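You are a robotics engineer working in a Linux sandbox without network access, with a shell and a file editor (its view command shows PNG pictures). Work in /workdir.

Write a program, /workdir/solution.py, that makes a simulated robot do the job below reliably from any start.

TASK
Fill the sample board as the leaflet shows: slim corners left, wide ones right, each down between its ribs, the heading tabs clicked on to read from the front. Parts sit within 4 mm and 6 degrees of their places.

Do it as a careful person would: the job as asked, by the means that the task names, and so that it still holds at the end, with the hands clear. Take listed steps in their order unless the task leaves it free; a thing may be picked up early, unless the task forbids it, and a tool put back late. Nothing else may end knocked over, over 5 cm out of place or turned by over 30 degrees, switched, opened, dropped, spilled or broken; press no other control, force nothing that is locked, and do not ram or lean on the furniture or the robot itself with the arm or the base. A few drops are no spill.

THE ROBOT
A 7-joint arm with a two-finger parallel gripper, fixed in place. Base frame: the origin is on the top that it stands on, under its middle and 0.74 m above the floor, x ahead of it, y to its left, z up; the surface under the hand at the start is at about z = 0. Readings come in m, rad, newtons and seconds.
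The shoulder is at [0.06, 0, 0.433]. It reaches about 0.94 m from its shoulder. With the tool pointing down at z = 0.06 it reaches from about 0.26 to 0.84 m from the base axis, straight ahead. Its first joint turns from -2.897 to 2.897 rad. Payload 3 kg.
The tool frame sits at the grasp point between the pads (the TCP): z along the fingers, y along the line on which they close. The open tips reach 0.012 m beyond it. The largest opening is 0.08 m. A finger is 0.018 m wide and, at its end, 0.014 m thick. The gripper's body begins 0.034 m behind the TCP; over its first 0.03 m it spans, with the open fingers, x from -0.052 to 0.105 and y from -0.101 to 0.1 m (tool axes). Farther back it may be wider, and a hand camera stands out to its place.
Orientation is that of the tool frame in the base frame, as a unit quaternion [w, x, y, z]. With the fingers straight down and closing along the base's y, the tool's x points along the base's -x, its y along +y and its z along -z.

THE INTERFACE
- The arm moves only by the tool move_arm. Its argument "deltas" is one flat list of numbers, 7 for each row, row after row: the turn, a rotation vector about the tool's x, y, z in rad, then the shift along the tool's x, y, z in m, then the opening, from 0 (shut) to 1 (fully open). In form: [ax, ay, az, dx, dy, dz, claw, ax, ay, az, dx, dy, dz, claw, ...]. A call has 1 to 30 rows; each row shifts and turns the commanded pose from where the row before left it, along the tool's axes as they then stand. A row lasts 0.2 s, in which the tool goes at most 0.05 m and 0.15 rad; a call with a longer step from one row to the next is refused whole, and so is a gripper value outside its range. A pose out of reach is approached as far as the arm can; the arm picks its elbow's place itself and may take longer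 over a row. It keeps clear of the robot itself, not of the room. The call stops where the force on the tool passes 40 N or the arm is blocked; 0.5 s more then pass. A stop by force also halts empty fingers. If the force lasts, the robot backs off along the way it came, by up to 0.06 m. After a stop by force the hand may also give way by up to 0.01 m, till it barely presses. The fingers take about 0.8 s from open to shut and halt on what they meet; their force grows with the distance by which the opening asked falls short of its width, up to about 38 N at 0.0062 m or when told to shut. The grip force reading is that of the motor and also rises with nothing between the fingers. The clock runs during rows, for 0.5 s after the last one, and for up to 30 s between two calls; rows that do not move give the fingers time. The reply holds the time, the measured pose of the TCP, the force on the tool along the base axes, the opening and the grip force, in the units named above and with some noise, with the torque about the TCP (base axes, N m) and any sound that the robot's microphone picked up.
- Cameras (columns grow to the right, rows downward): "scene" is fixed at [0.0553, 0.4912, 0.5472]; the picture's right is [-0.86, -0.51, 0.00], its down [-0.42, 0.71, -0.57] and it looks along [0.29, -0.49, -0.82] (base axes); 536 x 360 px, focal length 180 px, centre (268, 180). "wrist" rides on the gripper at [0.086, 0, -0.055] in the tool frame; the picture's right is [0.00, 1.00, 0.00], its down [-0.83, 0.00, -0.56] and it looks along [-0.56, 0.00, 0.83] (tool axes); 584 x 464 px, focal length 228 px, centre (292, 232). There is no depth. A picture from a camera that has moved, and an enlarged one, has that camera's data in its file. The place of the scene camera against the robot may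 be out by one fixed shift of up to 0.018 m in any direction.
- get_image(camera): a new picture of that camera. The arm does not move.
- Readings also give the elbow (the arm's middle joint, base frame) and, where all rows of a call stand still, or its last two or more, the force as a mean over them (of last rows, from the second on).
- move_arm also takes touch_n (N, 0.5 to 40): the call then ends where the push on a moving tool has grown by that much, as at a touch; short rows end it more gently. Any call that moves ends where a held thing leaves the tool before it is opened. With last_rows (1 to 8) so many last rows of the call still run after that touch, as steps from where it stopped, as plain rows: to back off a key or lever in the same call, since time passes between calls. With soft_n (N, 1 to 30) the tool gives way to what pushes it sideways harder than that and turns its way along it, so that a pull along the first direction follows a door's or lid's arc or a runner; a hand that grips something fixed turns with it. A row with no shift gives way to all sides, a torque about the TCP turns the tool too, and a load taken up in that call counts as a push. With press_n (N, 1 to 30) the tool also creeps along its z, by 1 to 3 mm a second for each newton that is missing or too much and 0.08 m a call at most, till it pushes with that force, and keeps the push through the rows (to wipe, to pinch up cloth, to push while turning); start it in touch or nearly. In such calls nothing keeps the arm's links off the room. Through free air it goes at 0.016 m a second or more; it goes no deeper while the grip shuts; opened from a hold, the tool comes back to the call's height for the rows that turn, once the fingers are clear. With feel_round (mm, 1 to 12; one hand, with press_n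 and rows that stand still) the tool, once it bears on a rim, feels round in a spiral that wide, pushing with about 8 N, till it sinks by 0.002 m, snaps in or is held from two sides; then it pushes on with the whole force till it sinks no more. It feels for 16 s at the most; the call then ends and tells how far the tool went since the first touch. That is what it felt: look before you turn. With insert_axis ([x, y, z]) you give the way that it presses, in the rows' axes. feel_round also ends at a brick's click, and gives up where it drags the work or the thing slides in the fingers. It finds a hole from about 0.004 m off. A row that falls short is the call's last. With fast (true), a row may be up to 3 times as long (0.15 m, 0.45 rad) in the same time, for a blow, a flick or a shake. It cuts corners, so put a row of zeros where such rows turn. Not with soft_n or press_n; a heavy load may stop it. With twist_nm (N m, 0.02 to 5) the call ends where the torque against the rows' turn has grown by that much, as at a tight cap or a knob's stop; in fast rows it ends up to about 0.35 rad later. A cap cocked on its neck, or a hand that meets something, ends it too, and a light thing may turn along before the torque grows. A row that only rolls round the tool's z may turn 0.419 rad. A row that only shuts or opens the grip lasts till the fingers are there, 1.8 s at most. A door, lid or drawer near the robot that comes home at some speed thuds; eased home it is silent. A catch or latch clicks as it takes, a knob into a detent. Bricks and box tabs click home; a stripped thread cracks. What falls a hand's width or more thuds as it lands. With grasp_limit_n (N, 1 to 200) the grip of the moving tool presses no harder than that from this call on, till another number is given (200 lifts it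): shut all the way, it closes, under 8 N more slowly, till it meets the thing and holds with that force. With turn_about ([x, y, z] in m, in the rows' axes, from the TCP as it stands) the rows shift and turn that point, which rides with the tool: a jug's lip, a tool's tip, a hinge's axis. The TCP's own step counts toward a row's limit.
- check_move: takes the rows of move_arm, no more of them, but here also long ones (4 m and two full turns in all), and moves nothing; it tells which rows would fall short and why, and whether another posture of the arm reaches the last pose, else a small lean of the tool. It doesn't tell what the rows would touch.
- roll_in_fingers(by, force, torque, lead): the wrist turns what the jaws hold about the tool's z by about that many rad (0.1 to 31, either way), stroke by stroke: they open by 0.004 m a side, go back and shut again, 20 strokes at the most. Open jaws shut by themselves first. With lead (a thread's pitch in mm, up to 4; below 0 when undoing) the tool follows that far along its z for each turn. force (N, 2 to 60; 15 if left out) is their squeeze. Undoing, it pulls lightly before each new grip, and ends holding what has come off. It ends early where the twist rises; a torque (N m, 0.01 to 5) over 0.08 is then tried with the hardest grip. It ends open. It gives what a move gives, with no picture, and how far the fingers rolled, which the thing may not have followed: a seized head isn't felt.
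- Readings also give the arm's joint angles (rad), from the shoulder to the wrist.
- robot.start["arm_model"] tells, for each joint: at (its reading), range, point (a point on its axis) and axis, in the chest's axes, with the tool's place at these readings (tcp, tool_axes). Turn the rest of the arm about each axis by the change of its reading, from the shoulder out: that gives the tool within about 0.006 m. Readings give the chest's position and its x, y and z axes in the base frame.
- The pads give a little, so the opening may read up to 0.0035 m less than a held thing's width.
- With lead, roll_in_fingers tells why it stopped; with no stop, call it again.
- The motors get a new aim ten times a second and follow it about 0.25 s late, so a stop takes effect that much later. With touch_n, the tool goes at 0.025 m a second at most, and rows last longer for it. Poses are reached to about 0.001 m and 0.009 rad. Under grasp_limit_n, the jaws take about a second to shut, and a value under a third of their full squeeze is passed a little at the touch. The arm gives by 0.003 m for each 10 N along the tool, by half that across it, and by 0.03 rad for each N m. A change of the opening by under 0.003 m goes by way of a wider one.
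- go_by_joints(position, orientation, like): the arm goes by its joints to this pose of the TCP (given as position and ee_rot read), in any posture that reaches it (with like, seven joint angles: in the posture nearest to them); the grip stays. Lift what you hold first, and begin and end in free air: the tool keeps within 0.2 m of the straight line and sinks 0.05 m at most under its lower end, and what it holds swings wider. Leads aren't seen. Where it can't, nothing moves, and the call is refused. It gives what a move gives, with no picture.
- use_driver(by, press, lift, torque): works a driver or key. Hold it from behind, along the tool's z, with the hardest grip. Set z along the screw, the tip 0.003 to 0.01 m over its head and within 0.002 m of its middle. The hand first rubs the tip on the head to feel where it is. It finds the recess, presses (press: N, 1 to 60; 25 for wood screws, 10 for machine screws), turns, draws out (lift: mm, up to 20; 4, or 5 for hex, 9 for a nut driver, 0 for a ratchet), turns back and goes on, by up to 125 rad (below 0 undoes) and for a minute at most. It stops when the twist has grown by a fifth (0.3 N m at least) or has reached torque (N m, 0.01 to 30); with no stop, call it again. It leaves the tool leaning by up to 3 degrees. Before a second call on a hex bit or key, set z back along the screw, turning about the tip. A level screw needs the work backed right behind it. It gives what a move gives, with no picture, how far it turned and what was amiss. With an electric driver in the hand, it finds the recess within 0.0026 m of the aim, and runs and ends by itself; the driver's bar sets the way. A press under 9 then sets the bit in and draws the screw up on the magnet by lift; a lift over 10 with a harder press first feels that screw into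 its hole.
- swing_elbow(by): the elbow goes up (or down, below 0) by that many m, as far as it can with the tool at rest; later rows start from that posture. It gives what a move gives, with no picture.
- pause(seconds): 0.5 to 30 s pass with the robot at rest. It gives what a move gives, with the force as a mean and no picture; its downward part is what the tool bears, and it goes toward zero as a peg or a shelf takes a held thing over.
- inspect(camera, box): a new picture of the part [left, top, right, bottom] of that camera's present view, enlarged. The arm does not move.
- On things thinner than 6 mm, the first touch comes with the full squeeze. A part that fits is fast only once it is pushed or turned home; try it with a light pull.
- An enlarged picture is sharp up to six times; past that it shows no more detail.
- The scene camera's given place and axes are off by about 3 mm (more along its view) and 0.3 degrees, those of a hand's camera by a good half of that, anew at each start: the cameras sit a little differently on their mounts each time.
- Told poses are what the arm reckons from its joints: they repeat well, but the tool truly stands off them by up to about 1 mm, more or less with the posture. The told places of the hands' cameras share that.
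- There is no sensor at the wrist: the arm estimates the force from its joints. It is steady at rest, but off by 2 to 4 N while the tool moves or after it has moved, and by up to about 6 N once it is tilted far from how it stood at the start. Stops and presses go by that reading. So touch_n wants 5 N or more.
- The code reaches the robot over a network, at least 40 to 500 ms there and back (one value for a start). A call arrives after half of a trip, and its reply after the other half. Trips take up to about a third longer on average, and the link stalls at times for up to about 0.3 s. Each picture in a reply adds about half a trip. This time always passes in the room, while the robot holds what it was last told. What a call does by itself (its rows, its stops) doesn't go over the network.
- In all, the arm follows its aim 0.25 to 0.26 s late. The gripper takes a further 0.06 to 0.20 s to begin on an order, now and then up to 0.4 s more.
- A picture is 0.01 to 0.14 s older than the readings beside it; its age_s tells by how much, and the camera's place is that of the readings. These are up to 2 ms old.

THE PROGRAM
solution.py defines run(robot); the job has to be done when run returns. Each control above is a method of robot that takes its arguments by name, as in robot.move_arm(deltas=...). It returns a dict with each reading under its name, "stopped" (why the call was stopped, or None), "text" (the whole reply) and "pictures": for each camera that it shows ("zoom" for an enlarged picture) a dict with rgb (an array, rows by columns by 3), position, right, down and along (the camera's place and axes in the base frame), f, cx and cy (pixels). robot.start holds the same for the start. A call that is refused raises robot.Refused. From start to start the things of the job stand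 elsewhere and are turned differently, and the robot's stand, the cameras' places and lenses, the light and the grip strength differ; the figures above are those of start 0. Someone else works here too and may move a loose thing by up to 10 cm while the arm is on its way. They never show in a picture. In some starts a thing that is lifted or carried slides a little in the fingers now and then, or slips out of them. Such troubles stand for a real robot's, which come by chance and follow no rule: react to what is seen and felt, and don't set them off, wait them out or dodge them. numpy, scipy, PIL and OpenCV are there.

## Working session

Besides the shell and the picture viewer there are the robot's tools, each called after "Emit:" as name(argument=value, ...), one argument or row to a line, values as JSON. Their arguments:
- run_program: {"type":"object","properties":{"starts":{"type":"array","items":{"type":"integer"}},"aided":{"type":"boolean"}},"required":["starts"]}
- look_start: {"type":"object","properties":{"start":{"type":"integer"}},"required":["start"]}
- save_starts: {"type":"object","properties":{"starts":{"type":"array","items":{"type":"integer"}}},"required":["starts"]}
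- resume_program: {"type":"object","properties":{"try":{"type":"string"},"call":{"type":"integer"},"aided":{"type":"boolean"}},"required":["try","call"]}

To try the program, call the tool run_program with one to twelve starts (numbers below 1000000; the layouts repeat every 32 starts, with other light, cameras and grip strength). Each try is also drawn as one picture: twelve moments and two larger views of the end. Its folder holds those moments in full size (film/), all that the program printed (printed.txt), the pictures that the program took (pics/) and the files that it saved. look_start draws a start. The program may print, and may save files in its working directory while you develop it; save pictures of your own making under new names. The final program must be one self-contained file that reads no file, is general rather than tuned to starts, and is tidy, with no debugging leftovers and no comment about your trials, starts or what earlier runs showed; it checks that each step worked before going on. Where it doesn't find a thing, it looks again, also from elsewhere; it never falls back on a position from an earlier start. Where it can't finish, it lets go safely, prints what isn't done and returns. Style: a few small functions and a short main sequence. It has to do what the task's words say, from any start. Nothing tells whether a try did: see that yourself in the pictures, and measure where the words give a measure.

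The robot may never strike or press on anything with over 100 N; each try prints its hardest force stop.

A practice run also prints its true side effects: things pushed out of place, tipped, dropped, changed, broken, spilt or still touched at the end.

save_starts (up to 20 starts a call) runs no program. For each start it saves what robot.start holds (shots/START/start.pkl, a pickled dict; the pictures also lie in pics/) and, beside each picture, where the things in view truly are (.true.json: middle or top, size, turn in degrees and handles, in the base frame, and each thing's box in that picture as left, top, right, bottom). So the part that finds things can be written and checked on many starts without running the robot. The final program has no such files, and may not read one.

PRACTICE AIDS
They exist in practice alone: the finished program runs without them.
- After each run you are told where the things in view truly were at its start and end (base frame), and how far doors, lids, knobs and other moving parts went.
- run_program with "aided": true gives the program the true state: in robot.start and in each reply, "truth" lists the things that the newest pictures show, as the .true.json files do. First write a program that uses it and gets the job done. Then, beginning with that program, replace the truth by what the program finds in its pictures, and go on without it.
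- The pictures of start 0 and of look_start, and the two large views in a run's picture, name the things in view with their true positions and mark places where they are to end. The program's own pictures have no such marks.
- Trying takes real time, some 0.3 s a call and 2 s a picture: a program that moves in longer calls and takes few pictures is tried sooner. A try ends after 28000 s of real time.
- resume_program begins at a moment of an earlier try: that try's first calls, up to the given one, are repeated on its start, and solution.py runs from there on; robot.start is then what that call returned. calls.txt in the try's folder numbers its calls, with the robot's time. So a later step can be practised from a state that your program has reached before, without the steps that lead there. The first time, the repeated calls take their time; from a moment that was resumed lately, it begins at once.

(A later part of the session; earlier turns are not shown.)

Emit:
run_program(
  starts=[0,1,2,3,4,6,7,8,9,10,11,12],
)

```text
start 0: the program ran to its end; ended at 48 s after 38 calls; force stops 0; side effects: none; picture: runs/016_start0/film.png
truly, at the start (base frame, m): sample board middle [0.349, 0.233, 0.011], turned -87.0 degrees; slim black corner sample middle [0.302, -0.016, 0.009], turned -89.0 degrees; slim white corner sample middle [0.373, 0.486, 0.009], turned -92.0 degrees; slim gold corner sample middle [0.325, -0.181, 0.009], turned -77.0 degrees; slim brown corner sample middle [0.175, 0.515, 0.009], turned -74.0 degrees; slim red corner sample middle [0.443, 0.483, 0.009], turned -87.0 degrees; medium black corner sample middle [0.197, -0.037, 0.009], turned -122.0 degrees; medium white corner sample middle [0.292, 0.489, 0.009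], turned -84.0 degrees; medium gold corner sample middle [0.441, 0.607, 0.009], turned -90.0 degrees; medium brown corner sample middle [0.441, -0.016, 0.009], turned -89.0 degrees; medium red corner sample middle [0.372, -0.018, 0.009], turned -90.0 degrees; wide black corner sample middle [0.439, -0.137, 0.009], turned -90.0 degrees; wide white corner sample middle [0.369, 0.608, 0.009], turned -92.0 degrees; wide gold corner sample middle [0.509, -0.017, 0.009], turned -87.0 degrees; wide brown corner sample middle [0.519, 0.601, 0.009], turned -98.0 degrees; wide red corner sample middle [0.509, 0.484, 0.009], turned -89.0 degrees
truly, at the end (base frame, m): sample board middle [0.349, 0.233, 0.011], turned -87.0 degrees; slim black corner sample middle [0.302, -0.016, 0.009], turned -89.0 degrees; slim white corner sample middle [0.373, 0.486, 0.009], turned -92.0 degrees; slim gold corner sample middle [0.325, -0.181, 0.009], turned -77.0 degrees; slim brown corner sample middle [0.175, 0.515, 0.009], turned -74.0 degrees; slim red corner sample middle [0.443, 0.483, 0.009], turned -87.0 degrees; medium black corner sample middle [0.197, -0.037, 0.009], turned -122.0 degrees; medium white corner sample middle [0.292, 0.489, 0.009], turned -84.0 degrees; medium gold corner sample middle [0.441, 0.607, 0.009], turned -90.0 degrees; medium brown corner sample middle [0.441, -0.016, 0.009], turned -89.0 degrees; medium red corner sample middle [0.372, -0.018, 0.009], turned -90.0 degrees; wide black corner sample middle [0.439, -0.137, 0.009], turned -90.0 degrees; wide white corner sample middle [0.369, 0.608, 0.009], turned -92.0 degrees; wide gold corner sample middle [0.509, -0.017, 0.009], turned -87.0 degrees; wide brown corner sample middle [0.519, 0.601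, 0.009], turned -98.0 degrees; wide red corner sample middle [0.509, 0.484, 0.009], turned -89.0 degrees
1 prints; last: 18

start 1: the program ran to its end; ended at 40 s after 41 calls; force stops 0; side effects: none; picture: runs/016_start1/film.png
truly, at the start (base frame, m): sample board middle [0.293, 0.234, 0.011], turned -89.0 degrees; slim black corner sample middle [0.291, -0.035, 0.009], turned -81.0 degrees; slim white corner sample middle [0.351, 0.476, 0.009], turned -94.0 degrees; slim gold corner sample middle [0.365, -0.161, 0.009], turned -92.0 degrees; slim brown corner sample middle [0.282, 0.614, 0.009], turned -104.0 degrees; slim red corner sample middle [0.443, 0.483, 0.009], turned -87.0 degrees; medium black corner sample middle [0.18, -0.091, 0.009], turned -110.0 degrees; medium white corner sample middle [0.212, 0.494, 0.009], turned -100.0 degrees; medium gold corner sample middle [0.452, 0.606, 0.009], turned -92.0 degrees; medium brown corner sample middle [0.441, -0.016, 0.009], turned -89.0 degrees; medium red corner sample middle [0.371, -0.013, 0.009], turned -94.0 degrees; wide black corner sample middle [0.443, -0.14, 0.009], turned -92.0 degrees; wide white corner sample middle [0.369, 0.608, 0.009], turned -92.0 degrees; wide gold corner sample middle [0.521, -0.02, 0.009], turned -99.0 degrees; wide brown corner sample middle [0.537, 0.644, 0.009], turned -86.0 degrees; wide red corner sample middle [0.509, 0.484, 0.009], turned -89.0 degrees
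truly, at the end (base frame, m): sample board middle [0.293, 0.234, 0.011], turned -89.0 degrees; slim black corner sample middle [0.291, -0.035, 0.009], turned -81.0 degrees; slim white corner sample middle [0.351, 0.476, 0.009], turned -94.0 degrees; slim gold corner sample middle [0.365, -0.161, 0.009], turned -92.0 degrees; slim brown corner sample middle [0.282, 0.614, 0.009], turned -104.0 degrees; slim red corner sample middle [0.443, 0.483, 0.009], turned -87.0 degrees; medium black corner sample middle [0.18, -0.091, 0.009], turned -110.0 degrees; medium white corner sample middle [0.212, 0.494, 0.009], turned -100.0 degrees; medium gold corner sample middle [0.452, 0.606, 0.009], turned -92.0 degrees; medium brown corner sample middle [0.441, -0.016, 0.009], turned -89.0 degrees; medium red corner sample middle [0.371, -0.013, 0.009], turned -94.0 degrees; wide black corner sample middle [0.443, -0.14, 0.009], turned -92.0 degrees; wide white corner sample middle [0.369, 0.608, 0.009], turned -92.0 degrees; wide gold corner sample middle [0.521, -0.02, 0.009], turned -99.0 degrees; wide brown corner sample middle [0.537, 0.644, 0.009], turned -86.0 degrees; wide red corner sample middle [0.509, 0.484, 0.009], turned -89.0 degrees
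1 prints; last: 18

start 2: the program ran to its end; ended at 41 s after 37 calls; force stops 0; side effects: none; picture: runs/016_start2/film.png
truly, at the start (base frame, m): sample board middle [0.363, 0.286, 0.011], turned -93.0 degrees; slim black corner sample middle [0.3, 0.036, 0.009], turned -86.0 degrees; slim white corner sample middle [0.358, 0.535, 0.009], turned -79.0 degrees; slim gold corner sample middle [0.285, -0.13, 0.009], turned -103.0 degrees; slim brown corner sample middle [0.3, 0.691, 0.009], turned -97.0 degrees; slim red corner sample middle [0.442, 0.535, 0.009], turned -88.0 degrees; medium black corner sample middle [0.204, -0.002, 0.009], turned -63.0 degrees; medium white corner sample middle [0.201, 0.55, 0.009], turned -128.0 degrees; medium gold corner sample middle [0.441, 0.657, 0.009], turned -90.0 degrees; medium brown corner sample middle [0.441, 0.034, 0.009], turned -89.0 degrees; medium red corner sample middle [0.371, 0.037, 0.009], turned -94.0 degrees; wide black corner sample middle [0.452, -0.098, 0.009], turned -99.0 degrees; wide white corner sample middle [0.369, 0.658, 0.009], turned -92.0 degrees; wide gold corner sample middle [0.51, 0.018, 0.009], turned -88.0 degrees; wide brown corner sample middle [0.518, 0.698, 0.009], turned -88.0 degrees; wide red corner sample middle [0.509, 0.534, 0.009], turned -89.0 degrees
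truly, at the end (base frame, m): sample board middle [0.363, 0.286, 0.011], turned -93.0 degrees; slim black corner sample middle [0.3, 0.036, 0.009], turned -86.0 degrees; slim white corner sample middle [0.358, 0.535, 0.009], turned -79.0 degrees; slim gold corner sample middle [0.285, -0.13, 0.009], turned -103.0 degrees; slim brown corner sample middle [0.3, 0.691, 0.009], turned -97.0 degrees; slim red corner sample middle [0.442, 0.535, 0.009], turned -88.0 degrees; medium black corner sample middle [0.204, -0.002, 0.009], turned -63.0 degrees; medium white corner sample middle [0.201, 0.55, 0.009], turned -128.0 degrees; medium gold corner sample middle [0.441, 0.657, 0.009], turned -90.0 degrees; medium brown corner sample middle [0.441, 0.034, 0.009], turned -89.0 degrees; medium red corner sample middle [0.371, 0.037, 0.009], turned -94.0 degrees; wide black corner sample middle [0.452, -0.098, 0.009], turned -99.0 degrees; wide white corner sample middle [0.369, 0.658, 0.009], turned -92.0 degrees; wide gold corner sample middle [0.51, 0.018, 0.009], turned -88.0 degrees; wide brown corner sample middle [0.518, 0.698, 0.009], turned -88.0 degrees; wide red corner sample middle [0.509, 0.534, 0.009], turned -89.0 degrees
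1 prints; last: 18

start 3: the program ran to its end; ended at 41 s after 41 calls; force stops 0; side effects: none; picture: runs/016_start3/film.png
truly, at the start (base frame, m): sample board middle [0.347, -0.163, 0.011], turned -139.0 degrees; slim black corner sample middle [0.094, -0.264, 0.009], turned -117.0 degrees; slim white corner sample middle [0.533, 0.012, 0.009], turned -128.0 degrees; slim gold corner sample middle [0.092, -0.416, 0.009], turned -144.0 degrees; slim brown corner sample middle [0.585, 0.185, 0.009], turned -140.0 degrees; slim red corner sample middle [0.584, -0.042, 0.009], turned -132.0 degrees; medium black corner sample middle [0.018, -0.362, 0.009], turned -150.0 degrees; medium white corner sample middle [0.461, 0.078, 0.009], turned -160.0 degrees; medium gold corner sample middle [0.672, 0.043, 0.009], turned -132.0 degrees; medium brown corner sample middle [0.23, -0.393, 0.009], turned -134.0 degrees; medium red corner sample middle [0.182, -0.342, 0.009], turned -139.0 degrees; wide black corner sample middle [0.152, -0.479, 0.009], turned -138.0 degrees; wide white corner sample middle [0.62, 0.098, 0.009], turned -137.0 degrees; wide gold corner sample middle [0.277, -0.442, 0.009], turned -132.0 degrees; wide brown corner sample middle [0.723, -0.023, 0.009], turned -137.0 degrees; wide red corner sample middle [0.632, -0.088, 0.009], turned -134.0 degrees
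truly, at the end (base frame, m): sample board middle [0.347, -0.163, 0.011], turned -139.0 degrees; slim black corner sample middle [0.094, -0.264, 0.009], turned -117.0 degrees; slim white corner sample middle [0.533, 0.012, 0.009], turned -128.0 degrees; slim gold corner sample middle [0.092, -0.416, 0.009], turned -144.0 degrees; slim brown corner sample middle [0.585, 0.185, 0.009], turned -140.0 degrees; slim red corner sample middle [0.584, -0.042, 0.009], turned -132.0 degrees; medium black corner sample middle [0.018, -0.362, 0.009], turned -150.0 degrees; medium gold corner sample middle [0.672, 0.043, 0.009], turned -132.0 degrees; medium brown corner sample middle [0.23, -0.393, 0.009], turned -134.0 degrees; medium red corner sample middle [0.182, -0.342, 0.009], turned -139.0 degrees; wide black corner sample middle [0.152, -0.479, 0.009], turned -138.0 degrees; wide white corner sample middle [0.62, 0.098, 0.009], turned -137.0 degrees; wide gold corner sample middle [0.277, -0.442, 0.009], turned -132.0 degrees; wide brown corner sample middle [0.723, -0.023, 0.009], turned -137.0 degrees; wide red corner sample middle [0.632, -0.088, 0.009], turned -134.0 degrees; green heading tab middle [0.208, -0.535, 0.007], turned -129.0 degrees
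1 prints; last: 18

start 4: the program ran to its end; ended at 49 s after 38 calls; force stops 0; side effects: none; picture: runs/016_start4/film.png
truly, at the start (base frame, m): sample board middle [0.308, 0.232, 0.011], turned -90.0 degrees; slim black corner sample middle [0.294, -0.041, 0.009], turned -92.0 degrees; slim white corner sample middle [0.365, 0.479, 0.009], turned -96.0 degrees; slim gold corner sample middle [0.344, -0.186, 0.009], turned -74.0 degrees; slim brown corner sample middle [0.176, 0.492, 0.009], turned -104.0 degrees; slim red corner sample middle [0.443, 0.483, 0.009], turned -87.0 degrees; medium black corner sample middle [0.224, -0.161, 0.009], turned -97.0 degrees; medium white corner sample middle [0.272, 0.472, 0.009], turned -94.0 degrees; medium gold corner sample middle [0.474, 0.62, 0.009], turned -97.0 degrees; medium brown corner sample middle [0.441, -0.016, 0.009], turned -89.0 degrees; medium red corner sample middle [0.371, -0.013, 0.009], turned -94.0 degrees; wide black corner sample middle [0.457, -0.164, 0.009], turned -82.0 degrees; wide white corner sample middle [0.369, 0.608, 0.009], turned -92.0 degrees; wide gold corner sample middle [0.513, -0.038, 0.009], turned -87.0 degrees; wide brown corner sample middle [0.562, 0.629, 0.009], turned -81.0 degrees; wide red corner sample middle [0.524, 0.505, 0.009], turned -94.0 degrees
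truly, at the end (base frame, m): sample board middle [0.308, 0.232, 0.011], turned -90.0 degrees; slim black corner sample middle [0.294, -0.041, 0.009], turned -92.0 degrees; slim white corner sample middle [0.365, 0.479, 0.009], turned -96.0 degrees; slim gold corner sample middle [0.344, -0.186, 0.009], turned -74.0 degrees; slim brown corner sample middle [0.176, 0.492, 0.009], turned -104.0 degrees; slim red corner sample middle [0.443, 0.483, 0.009], turned -87.0 degrees; medium black corner sample middle [0.224, -0.161, 0.009], turned -97.0 degrees; medium white corner sample middle [0.272, 0.472, 0.009], turned -94.0 degrees; medium gold corner sample middle [0.474, 0.62, 0.009], turned -97.0 degrees; medium brown corner sample middle [0.441, -0.016, 0.009], turned -89.0 degrees; medium red corner sample middle [0.371, -0.013, 0.009], turned -94.0 degrees; wide black corner sample middle [0.457, -0.164, 0.009], turned -82.0 degrees; wide white corner sample middle [0.369, 0.608, 0.009], turned -92.0 degrees; wide gold corner sample middle [0.513, -0.038, 0.009], turned -87.0 degrees; wide brown corner sample middle [0.562, 0.629, 0.009], turned -81.0 degrees; wide red corner sample middle [0.524, 0.505, 0.009], turned -94.0 degrees
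1 prints; last: 18

start 6: the program ran to its end; ended at 47 s after 40 calls; force stops 0; side effects: none; picture: runs/016_start6/film.png
truly, at the start (base frame, m): sample board middle [0.332, 0.137, 0.011], turned -91.0 degrees; slim black corner sample middle [0.286, -0.102, 0.009], turned -90.0 degrees; slim white corner sample middle [0.368, 0.394, 0.009], turned -91.0 degrees; slim gold corner sample middle [0.329, -0.273, 0.009], turned -123.0 degrees; slim brown corner sample middle [0.201, 0.504, 0.009], turned -54.0 degrees; slim red corner sample middle [0.445, 0.378, 0.009], turned -83.0 degrees; medium black corner sample middle [0.217, -0.211, 0.009], turned -89.0 degrees; medium white corner sample middle [0.278, 0.374, 0.009], turned -84.0 degrees; medium gold corner sample middle [0.455, 0.548, 0.009], turned -107.0 degrees; medium brown corner sample middle [0.441, -0.116, 0.009], turned -89.0 degrees; medium red corner sample middle [0.371, -0.113, 0.009], turned -94.0 degrees; wide black corner sample middle [0.457, -0.247, 0.009], turned -87.0 degrees; wide white corner sample middle [0.369, 0.508, 0.009], turned -92.0 degrees; wide gold corner sample middle [0.509, -0.117, 0.009], turned -87.0 degrees; wide brown corner sample middle [0.551, 0.537, 0.009], turned -87.0 degrees; wide red corner sample middle [0.528, 0.406, 0.009], turned -86.0 degrees
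truly, at the end (base frame, m): sample board middle [0.332, 0.137, 0.011], turned -91.0 degrees; slim black corner sample middle [0.286, -0.102, 0.009], turned -90.0 degrees; slim white corner sample middle [0.368, 0.394, 0.009], turned -91.0 degrees; slim gold corner sample middle [0.329, -0.273, 0.009], turned -123.0 degrees; slim brown corner sample middle [0.201, 0.504, 0.009], turned -54.0 degrees; slim red corner sample middle [0.445, 0.378, 0.009], turned -83.0 degrees; medium black corner sample middle [0.217, -0.211, 0.009], turned -89.0 degrees; medium white corner sample middle [0.278, 0.374, 0.009], turned -84.0 degrees; medium gold corner sample middle [0.455, 0.548, 0.009], turned -107.0 degrees; medium brown corner sample middle [0.441, -0.116, 0.009], turned -89.0 degrees; medium red corner sample middle [0.371, -0.113, 0.009], turned -94.0 degrees; wide black corner sample middle [0.457, -0.247, 0.009], turned -87.0 degrees; wide white corner sample middle [0.369, 0.508, 0.009], turned -92.0 degrees; wide gold corner sample middle [0.509, -0.117, 0.009], turned -87.0 degrees; wide brown corner sample middle [0.551, 0.537, 0.009], turned -87.0 degrees; wide red corner sample middle [0.528, 0.406, 0.009], turned -86.0 degrees
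1 prints; last: 17

start 7: the program ran to its end; ended at 36 s after 37 calls; force stops 0; side effects: none; picture: runs/016_start7/film.png
truly, at the start (base frame, m): sample board middle [0.344, 0.331, 0.011], turned -91.0 degrees; slim black corner sample middle [0.298, 0.095, 0.009], turned -90.0 degrees; slim white corner sample middle [0.356, 0.581, 0.009], turned -107.0 degrees; slim gold corner sample middle [0.268, -0.081, 0.009], turned -60.0 degrees; slim brown corner sample middle [0.278, 0.703, 0.009], turned -68.0 degrees; slim red corner sample middle [0.443, 0.583, 0.009], turned -87.0 degrees; medium black corner sample middle [0.184, 0.092, 0.009], turned -96.0 degrees; medium white corner sample middle [0.244, 0.585, 0.009], turned -88.0 degrees; medium gold corner sample middle [0.441, 0.707, 0.009], turned -90.0 degrees; medium brown corner sample middle [0.441, 0.084, 0.009], turned -89.0 degrees; medium red corner sample middle [0.371, 0.087, 0.009], turned -94.0 degrees; wide black corner sample middle [0.453, -0.057, 0.009], turned -100.0 degrees; wide white corner sample middle [0.369, 0.708, 0.009], turned -92.0 degrees; wide gold corner sample middle [0.509, 0.083, 0.009], turned -87.0 degrees; wide brown corner sample middle [0.521, 0.698, 0.009], turned -83.0 degrees; wide red corner sample middle [0.509, 0.584, 0.009], turned -89.0 degrees
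truly, at the end (base frame, m): sample board middle [0.344, 0.331, 0.011], turned -91.0 degrees; slim black corner sample middle [0.298, 0.095, 0.009], turned -90.0 degrees; slim white corner sample middle [0.356, 0.581, 0.009], turned -107.0 degrees; slim gold corner sample middle [0.268, -0.081, 0.009], turned -60.0 degrees; slim brown corner sample middle [0.278, 0.703, 0.009], turned -68.0 degrees; slim red corner sample middle [0.443, 0.583, 0.009], turned -87.0 degrees; medium black corner sample middle [0.184, 0.092, 0.009], turned -96.0 degrees; medium white corner sample middle [0.244, 0.585, 0.009], turned -88.0 degrees; medium gold corner sample middle [0.441, 0.707, 0.009], turned -90.0 degrees; medium brown corner sample middle [0.441, 0.084, 0.009], turned -89.0 degrees; medium red corner sample middle [0.371, 0.087, 0.009], turned -94.0 degrees; wide black corner sample middle [0.453, -0.057, 0.009], turned -100.0 degrees; wide white corner sample middle [0.369, 0.708, 0.009], turned -92.0 degrees; wide gold corner sample middle [0.509, 0.083, 0.009], turned -87.0 degrees; wide brown corner sample middle [0.521, 0.698, 0.009], turned -83.0 degrees; wide red corner sample middle [0.509, 0.584, 0.009], turned -89.0 degrees
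1 prints; last: 18

start 8: the program ran to its end; ended at 42 s after 38 calls; force stops 0; side effects: none; picture: runs/016_start8/film.png
truly, at the start (base frame, m): sample board middle [0.354, 0.296, 0.011], turned -91.0 degrees; slim black corner sample middle [0.296, 0.012, 0.009], turned -87.0 degrees; slim white corner sample middle [0.373, 0.536, 0.009], turned -92.0 degrees; slim gold corner sample middle [0.332, -0.122, 0.009], turned -79.0 degrees; slim brown corner sample middle [0.199, 0.675, 0.009], turned -60.0 degrees; slim red corner sample middle [0.441, 0.536, 0.009], turned -89.0 degrees; medium black corner sample middle [0.194, -0.001, 0.009], turned -121.0 degrees; medium white corner sample middle [0.187, 0.544, 0.009], turned -60.0 degrees; medium gold corner sample middle [0.441, 0.657, 0.009], turned -90.0 degrees; medium brown corner sample middle [0.441, 0.034, 0.009], turned -89.0 degrees; medium red corner sample middle [0.371, 0.037, 0.009], turned -94.0 degrees; wide black corner sample middle [0.441, -0.106, 0.009], turned -88.0 degrees; wide white corner sample middle [0.369, 0.658, 0.009], turned -92.0 degrees; wide gold corner sample middle [0.509, 0.033, 0.009], turned -87.0 degrees; wide brown corner sample middle [0.53, 0.69, 0.009], turned -107.0 degrees; wide red corner sample middle [0.509, 0.534, 0.009], turned -89.0 degrees
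truly, at the end (base frame, m): sample board middle [0.354, 0.296, 0.011], turned -91.0 degrees; slim black corner sample middle [0.296, 0.012, 0.009], turned -87.0 degrees; slim white corner sample middle [0.373, 0.536, 0.009], turned -92.0 degrees; slim gold corner sample middle [0.332, -0.122, 0.009], turned -79.0 degrees; slim brown corner sample middle [0.199, 0.675, 0.009], turned -60.0 degrees; slim red corner sample middle [0.441, 0.536, 0.009], turned -89.0 degrees; medium black corner sample middle [0.194, -0.001, 0.009], turned -121.0 degrees; medium white corner sample middle [0.187, 0.544, 0.009], turned -60.0 degrees; medium gold corner sample middle [0.441, 0.657, 0.009], turned -90.0 degrees; medium brown corner sample middle [0.441, 0.034, 0.009], turned -89.0 degrees; medium red corner sample middle [0.371, 0.037, 0.009], turned -94.0 degrees; wide black corner sample middle [0.441, -0.106, 0.009], turned -88.0 degrees; wide white corner sample middle [0.369, 0.658, 0.009], turned -92.0 degrees; wide gold corner sample middle [0.509, 0.033, 0.009], turned -87.0 degrees; wide brown corner sample middle [0.53, 0.69, 0.009], turned -107.0 degrees; wide red corner sample middle [0.509, 0.534, 0.009], turned -89.0 degrees
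1 prints; last: 18

start 9: the program ran to its end; ended at 47 s after 39 calls; force stops 0; side effects: none; picture: runs/016_start9/film.png
truly, at the start (base frame, m): sample board middle [0.302, 0.249, 0.011], turned -89.0 degrees; slim black corner sample middle [0.286, -0.003, 0.009], turned -85.0 degrees; slim white corner sample middle [0.356, 0.493, 0.009], turned -91.0 degrees; slim gold corner sample middle [0.345, -0.161, 0.009], turned -92.0 degrees; slim brown corner sample middle [0.235, 0.616, 0.009], turned -103.0 degrees; slim red corner sample middle [0.442, 0.483, 0.009], turned -87.0 degrees; medium black corner sample middle [0.214, -0.129, 0.009], turned -75.0 degrees; medium white corner sample middle [0.214, 0.499, 0.009], turned -84.0 degrees; medium gold corner sample middle [0.441, 0.607, 0.009], turned -90.0 degrees; medium brown corner sample middle [0.441, -0.016, 0.009], turned -89.0 degrees; medium red corner sample middle [0.371, -0.013, 0.009], turned -94.0 degrees; wide black corner sample middle [0.447, -0.128, 0.009], turned -88.0 degrees; wide white corner sample middle [0.369, 0.608, 0.009], turned -92.0 degrees; wide gold corner sample middle [0.509, -0.017, 0.009], turned -87.0 degrees; wide brown corner sample middle [0.523, 0.63, 0.009], turned -81.0 degrees; wide red corner sample middle [0.525, 0.506, 0.009], turned -98.0 degrees
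truly, at the end (base frame, m): sample board middle [0.302, 0.249, 0.011], turned -89.0 degrees; slim black corner sample middle [0.286, -0.003, 0.009], turned -85.0 degrees; slim white corner sample middle [0.356, 0.493, 0.009], turned -91.0 degrees; slim gold corner sample middle [0.345, -0.161, 0.009], turned -92.0 degrees; slim brown corner sample middle [0.235, 0.616, 0.009], turned -103.0 degrees; slim red corner sample middle [0.442, 0.483, 0.009], turned -87.0 degrees; medium black corner sample middle [0.214, -0.129, 0.009], turned -75.0 degrees; medium white corner sample middle [0.214, 0.499, 0.009], turned -84.0 degrees; medium gold corner sample middle [0.441, 0.607, 0.009], turned -90.0 degrees; medium brown corner sample middle [0.441, -0.016, 0.009], turned -89.0 degrees; medium red corner sample middle [0.371, -0.013, 0.009], turned -94.0 degrees; wide black corner sample middle [0.447, -0.128, 0.009], turned -88.0 degrees; wide white corner sample middle [0.369, 0.608, 0.009], turned -92.0 degrees; wide gold corner sample middle [0.509, -0.017, 0.009], turned -87.0 degrees; wide brown corner sample middle [0.523, 0.63, 0.009], turned -81.0 degrees; wide red corner sample middle [0.525, 0.506, 0.009], turned -98.0 degrees
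1 prints; last: 18

start 10: the program ran to its end; ended at 45 s after 39 calls; force stops 0; side effects: none; picture: runs/016_start10/film.png
truly, at the start (base frame, m): sample board middle [0.272, 0.28, 0.011], turned -86.0 degrees; slim black corner sample middle [0.229, 0.032, 0.009], turned -93.0 degrees; slim white corner sample middle [0.315, 0.53, 0.009], turned -93.0 degrees; slim gold corner sample middle [0.292, -0.113, 0.009], turned -93.0 degrees; slim brown corner sample middle [0.169, 0.688, 0.009], turned -102.0 degrees; slim red corner sample middle [0.393, 0.54, 0.009], turned -93.0 degrees; medium black corner sample middle [0.212, -0.084, 0.009], turned -86.0 degrees; medium white corner sample middle [0.214, 0.532, 0.009], turned 174.0 degrees; medium gold corner sample middle [0.391, 0.657, 0.009], turned -90.0 degrees; medium brown corner sample middle [0.391, 0.034, 0.009], turned -89.0 degrees; medium red corner sample middle [0.321, 0.037, 0.009], turned -94.0 degrees; wide black corner sample middle [0.397, -0.09, 0.009], turned -86.0 degrees; wide white corner sample middle [0.319, 0.658, 0.009], turned -92.0 degrees; wide gold corner sample middle [0.459, 0.033, 0.009], turned -87.0 degrees; wide brown corner sample middle [0.47, 0.693, 0.009], turned -94.0 degrees; wide red corner sample middle [0.459, 0.534, 0.009], turned -89.0 degrees
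truly, at the end (base frame, m): sample board middle [0.272, 0.28, 0.011], turned -86.0 degrees; slim black corner sample middle [0.229, 0.032, 0.009], turned -93.0 degrees; slim white corner sample middle [0.315, 0.53, 0.009], turned -93.0 degrees; slim gold corner sample middle [0.292, -0.113, 0.009], turned -93.0 degrees; slim brown corner sample middle [0.169, 0.688, 0.009], turned -102.0 degrees; slim red corner sample middle [0.393, 0.54, 0.009], turned -93.0 degrees; medium black corner sample middle [0.212, -0.084, 0.009], turned -86.0 degrees; medium white corner sample middle [0.214, 0.532, 0.009], turned 174.0 degrees; medium gold corner sample middle [0.391, 0.657, 0.009], turned -90.0 degrees; medium brown corner sample middle [0.391, 0.034, 0.009], turned -89.0 degrees; medium red corner sample middle [0.321, 0.037, 0.009], turned -94.0 degrees; wide black corner sample middle [0.397, -0.09, 0.009], turned -86.0 degrees; wide white corner sample middle [0.319, 0.658, 0.009], turned -92.0 degrees; wide gold corner sample middle [0.459, 0.033, 0.009], turned -87.0 degrees; wide brown corner sample middle [0.47, 0.693, 0.009], turned -94.0 degrees; wide red corner sample middle [0.459, 0.534, 0.009], turned -89.0 degrees
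1 prints; last: 18

start 11: the program ran to its end; ended at 40 s after 40 calls; force stops 0; side effects: none; picture: runs/016_start11/film.png
truly, at the start (base frame, m): sample board middle [0.334, 0.14, 0.011], turned -95.0 degrees; slim black corner sample middle [0.273, -0.155, 0.009], turned -96.0 degrees; slim white corner sample middle [0.372, 0.383, 0.009], turned -90.0 degrees; slim gold corner sample middle [0.298, -0.285, 0.009], turned -101.0 degrees; slim brown corner sample middle [0.248, 0.533, 0.009], turned -86.0 degrees; slim red corner sample middle [0.443, 0.383, 0.009], turned -87.0 degrees; medium black corner sample middle [0.189, -0.148, 0.009], turned -90.0 degrees; medium white corner sample middle [0.179, 0.386, 0.009], turned -96.0 degrees; medium gold corner sample middle [0.441, 0.507, 0.009], turned -90.0 degrees; medium brown corner sample middle [0.441, -0.116, 0.009], turned -89.0 degrees; medium red corner sample middle [0.371, -0.113, 0.009], turned -94.0 degrees; wide black corner sample middle [0.457, -0.244, 0.009], turned -84.0 degrees; wide white corner sample middle [0.369, 0.508, 0.009], turned -92.0 degrees; wide gold corner sample middle [0.509, -0.117, 0.009], turned -87.0 degrees; wide brown corner sample middle [0.513, 0.55, 0.009], turned -84.0 degrees; wide red corner sample middle [0.521, 0.417, 0.009], turned -94.0 degrees
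truly, at the end (base frame, m): sample board middle [0.334, 0.14, 0.011], turned -95.0 degrees; slim black corner sample middle [0.273, -0.155, 0.009], turned -96.0 degrees; slim white corner sample middle [0.372, 0.383, 0.009], turned -90.0 degrees; slim gold corner sample middle [0.298, -0.285, 0.009], turned -101.0 degrees; slim brown corner sample middle [0.248, 0.533, 0.009], turned -86.0 degrees; slim red corner sample middle [0.443, 0.383, 0.009], turned -87.0 degrees; medium black corner sample middle [0.189, -0.148, 0.009], turned -90.0 degrees; medium white corner sample middle [0.179, 0.386, 0.009], turned -96.0 degrees; medium gold corner sample middle [0.441, 0.507, 0.009], turned -90.0 degrees; medium brown corner sample middle [0.441, -0.116, 0.009], turned -89.0 degrees; medium red corner sample middle [0.371, -0.113, 0.009], turned -94.0 degrees; wide black corner sample middle [0.457, -0.244, 0.009], turned -84.0 degrees; wide white corner sample middle [0.369, 0.508, 0.009], turned -92.0 degrees; wide gold corner sample middle [0.509, -0.117, 0.009], turned -87.0 degrees; wide brown corner sample middle [0.513, 0.55, 0.009], turned -84.0 degrees; wide red corner sample middle [0.521, 0.417, 0.009], turned -94.0 degrees
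1 prints; last: 18

start 12: the program ran to its end; ended at 48 s after 42 calls; force stops 0; side effects: none; picture: runs/016_start12/film.png
truly, at the start (base frame, m): sample board middle [0.356, 0.035, 0.011], turned -86.0 degrees; slim white corner sample middle [0.328, 0.277, 0.009], turned -95.0 degrees; slim brown corner sample middle [0.219, 0.415, 0.009], turned -85.0 degrees; slim red corner sample middle [0.411, 0.284, 0.009], turned -79.0 degrees; medium white corner sample middle [0.246, 0.287, 0.009], turned -92.0 degrees; medium gold corner sample middle [0.441, 0.407, 0.009], turned -90.0 degrees; medium brown corner sample middle [0.441, -0.216, 0.009], turned -89.0 degrees; medium red corner sample middle [0.371, -0.213, 0.009], turned -94.0 degrees; wide black corner sample middle [0.439, -0.337, 0.009], turned -90.0 degrees; wide white corner sample middle [0.369, 0.408, 0.009], turned -92.0 degrees; wide gold corner sample middle [0.519, -0.232, 0.009], turned -89.0 degrees; wide brown corner sample middle [0.522, 0.433, 0.009], turned -105.0 degrees; wide red corner sample middle [0.509, 0.284, 0.009], turned -89.0 degrees; green heading tab middle [0.506, -0.331, 0.007], turned -102.0 degrees; blue heading tab middle [0.645, 0.314, 0.007], turned -57.0 degrees; orange heading tab middle [0.597, -0.32, 0.007], turned -95.0 degrees
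truly, at the end (base frame, m): sample board middle [0.356, 0.035, 0.011], turned -86.0 degrees; slim black corner sample middle [0.201, -0.225, 0.009], turned -81.0 degrees; slim white corner sample middle [0.328, 0.277, 0.009], turned -95.0 degrees; slim gold corner sample middle [0.371, -0.361, 0.009], turned -90.0 degrees; slim brown corner sample middle [0.219, 0.415, 0.009], turned -85.0 degrees; slim red corner sample middle [0.411, 0.284, 0.009], turned -79.0 degrees; medium black corner sample middle [0.283, -0.385, 0.009], turned -85.0 degrees; medium white corner sample middle [0.246, 0.287, 0.009], turned -92.0 degrees; medium gold corner sample middle [0.441, 0.407, 0.009], turned -90.0 degrees; medium brown corner sample middle [0.441, -0.216, 0.009], turned -89.0 degrees; medium red corner sample middle [0.371, -0.213, 0.009], turned -94.0 degrees; wide black corner sample middle [0.439, -0.337, 0.009], turned -90.0 degrees; wide white corner sample middle [0.369, 0.408, 0.009], turned -92.0 degrees; wide gold corner sample middle [0.519, -0.232, 0.009], turned -89.0 degrees; wide brown corner sample middle [0.522, 0.433, 0.009], turned -105.0 degrees; wide red corner sample middle [0.509, 0.284, 0.009], turned -89.0 degrees
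1 prints; last: 18
```

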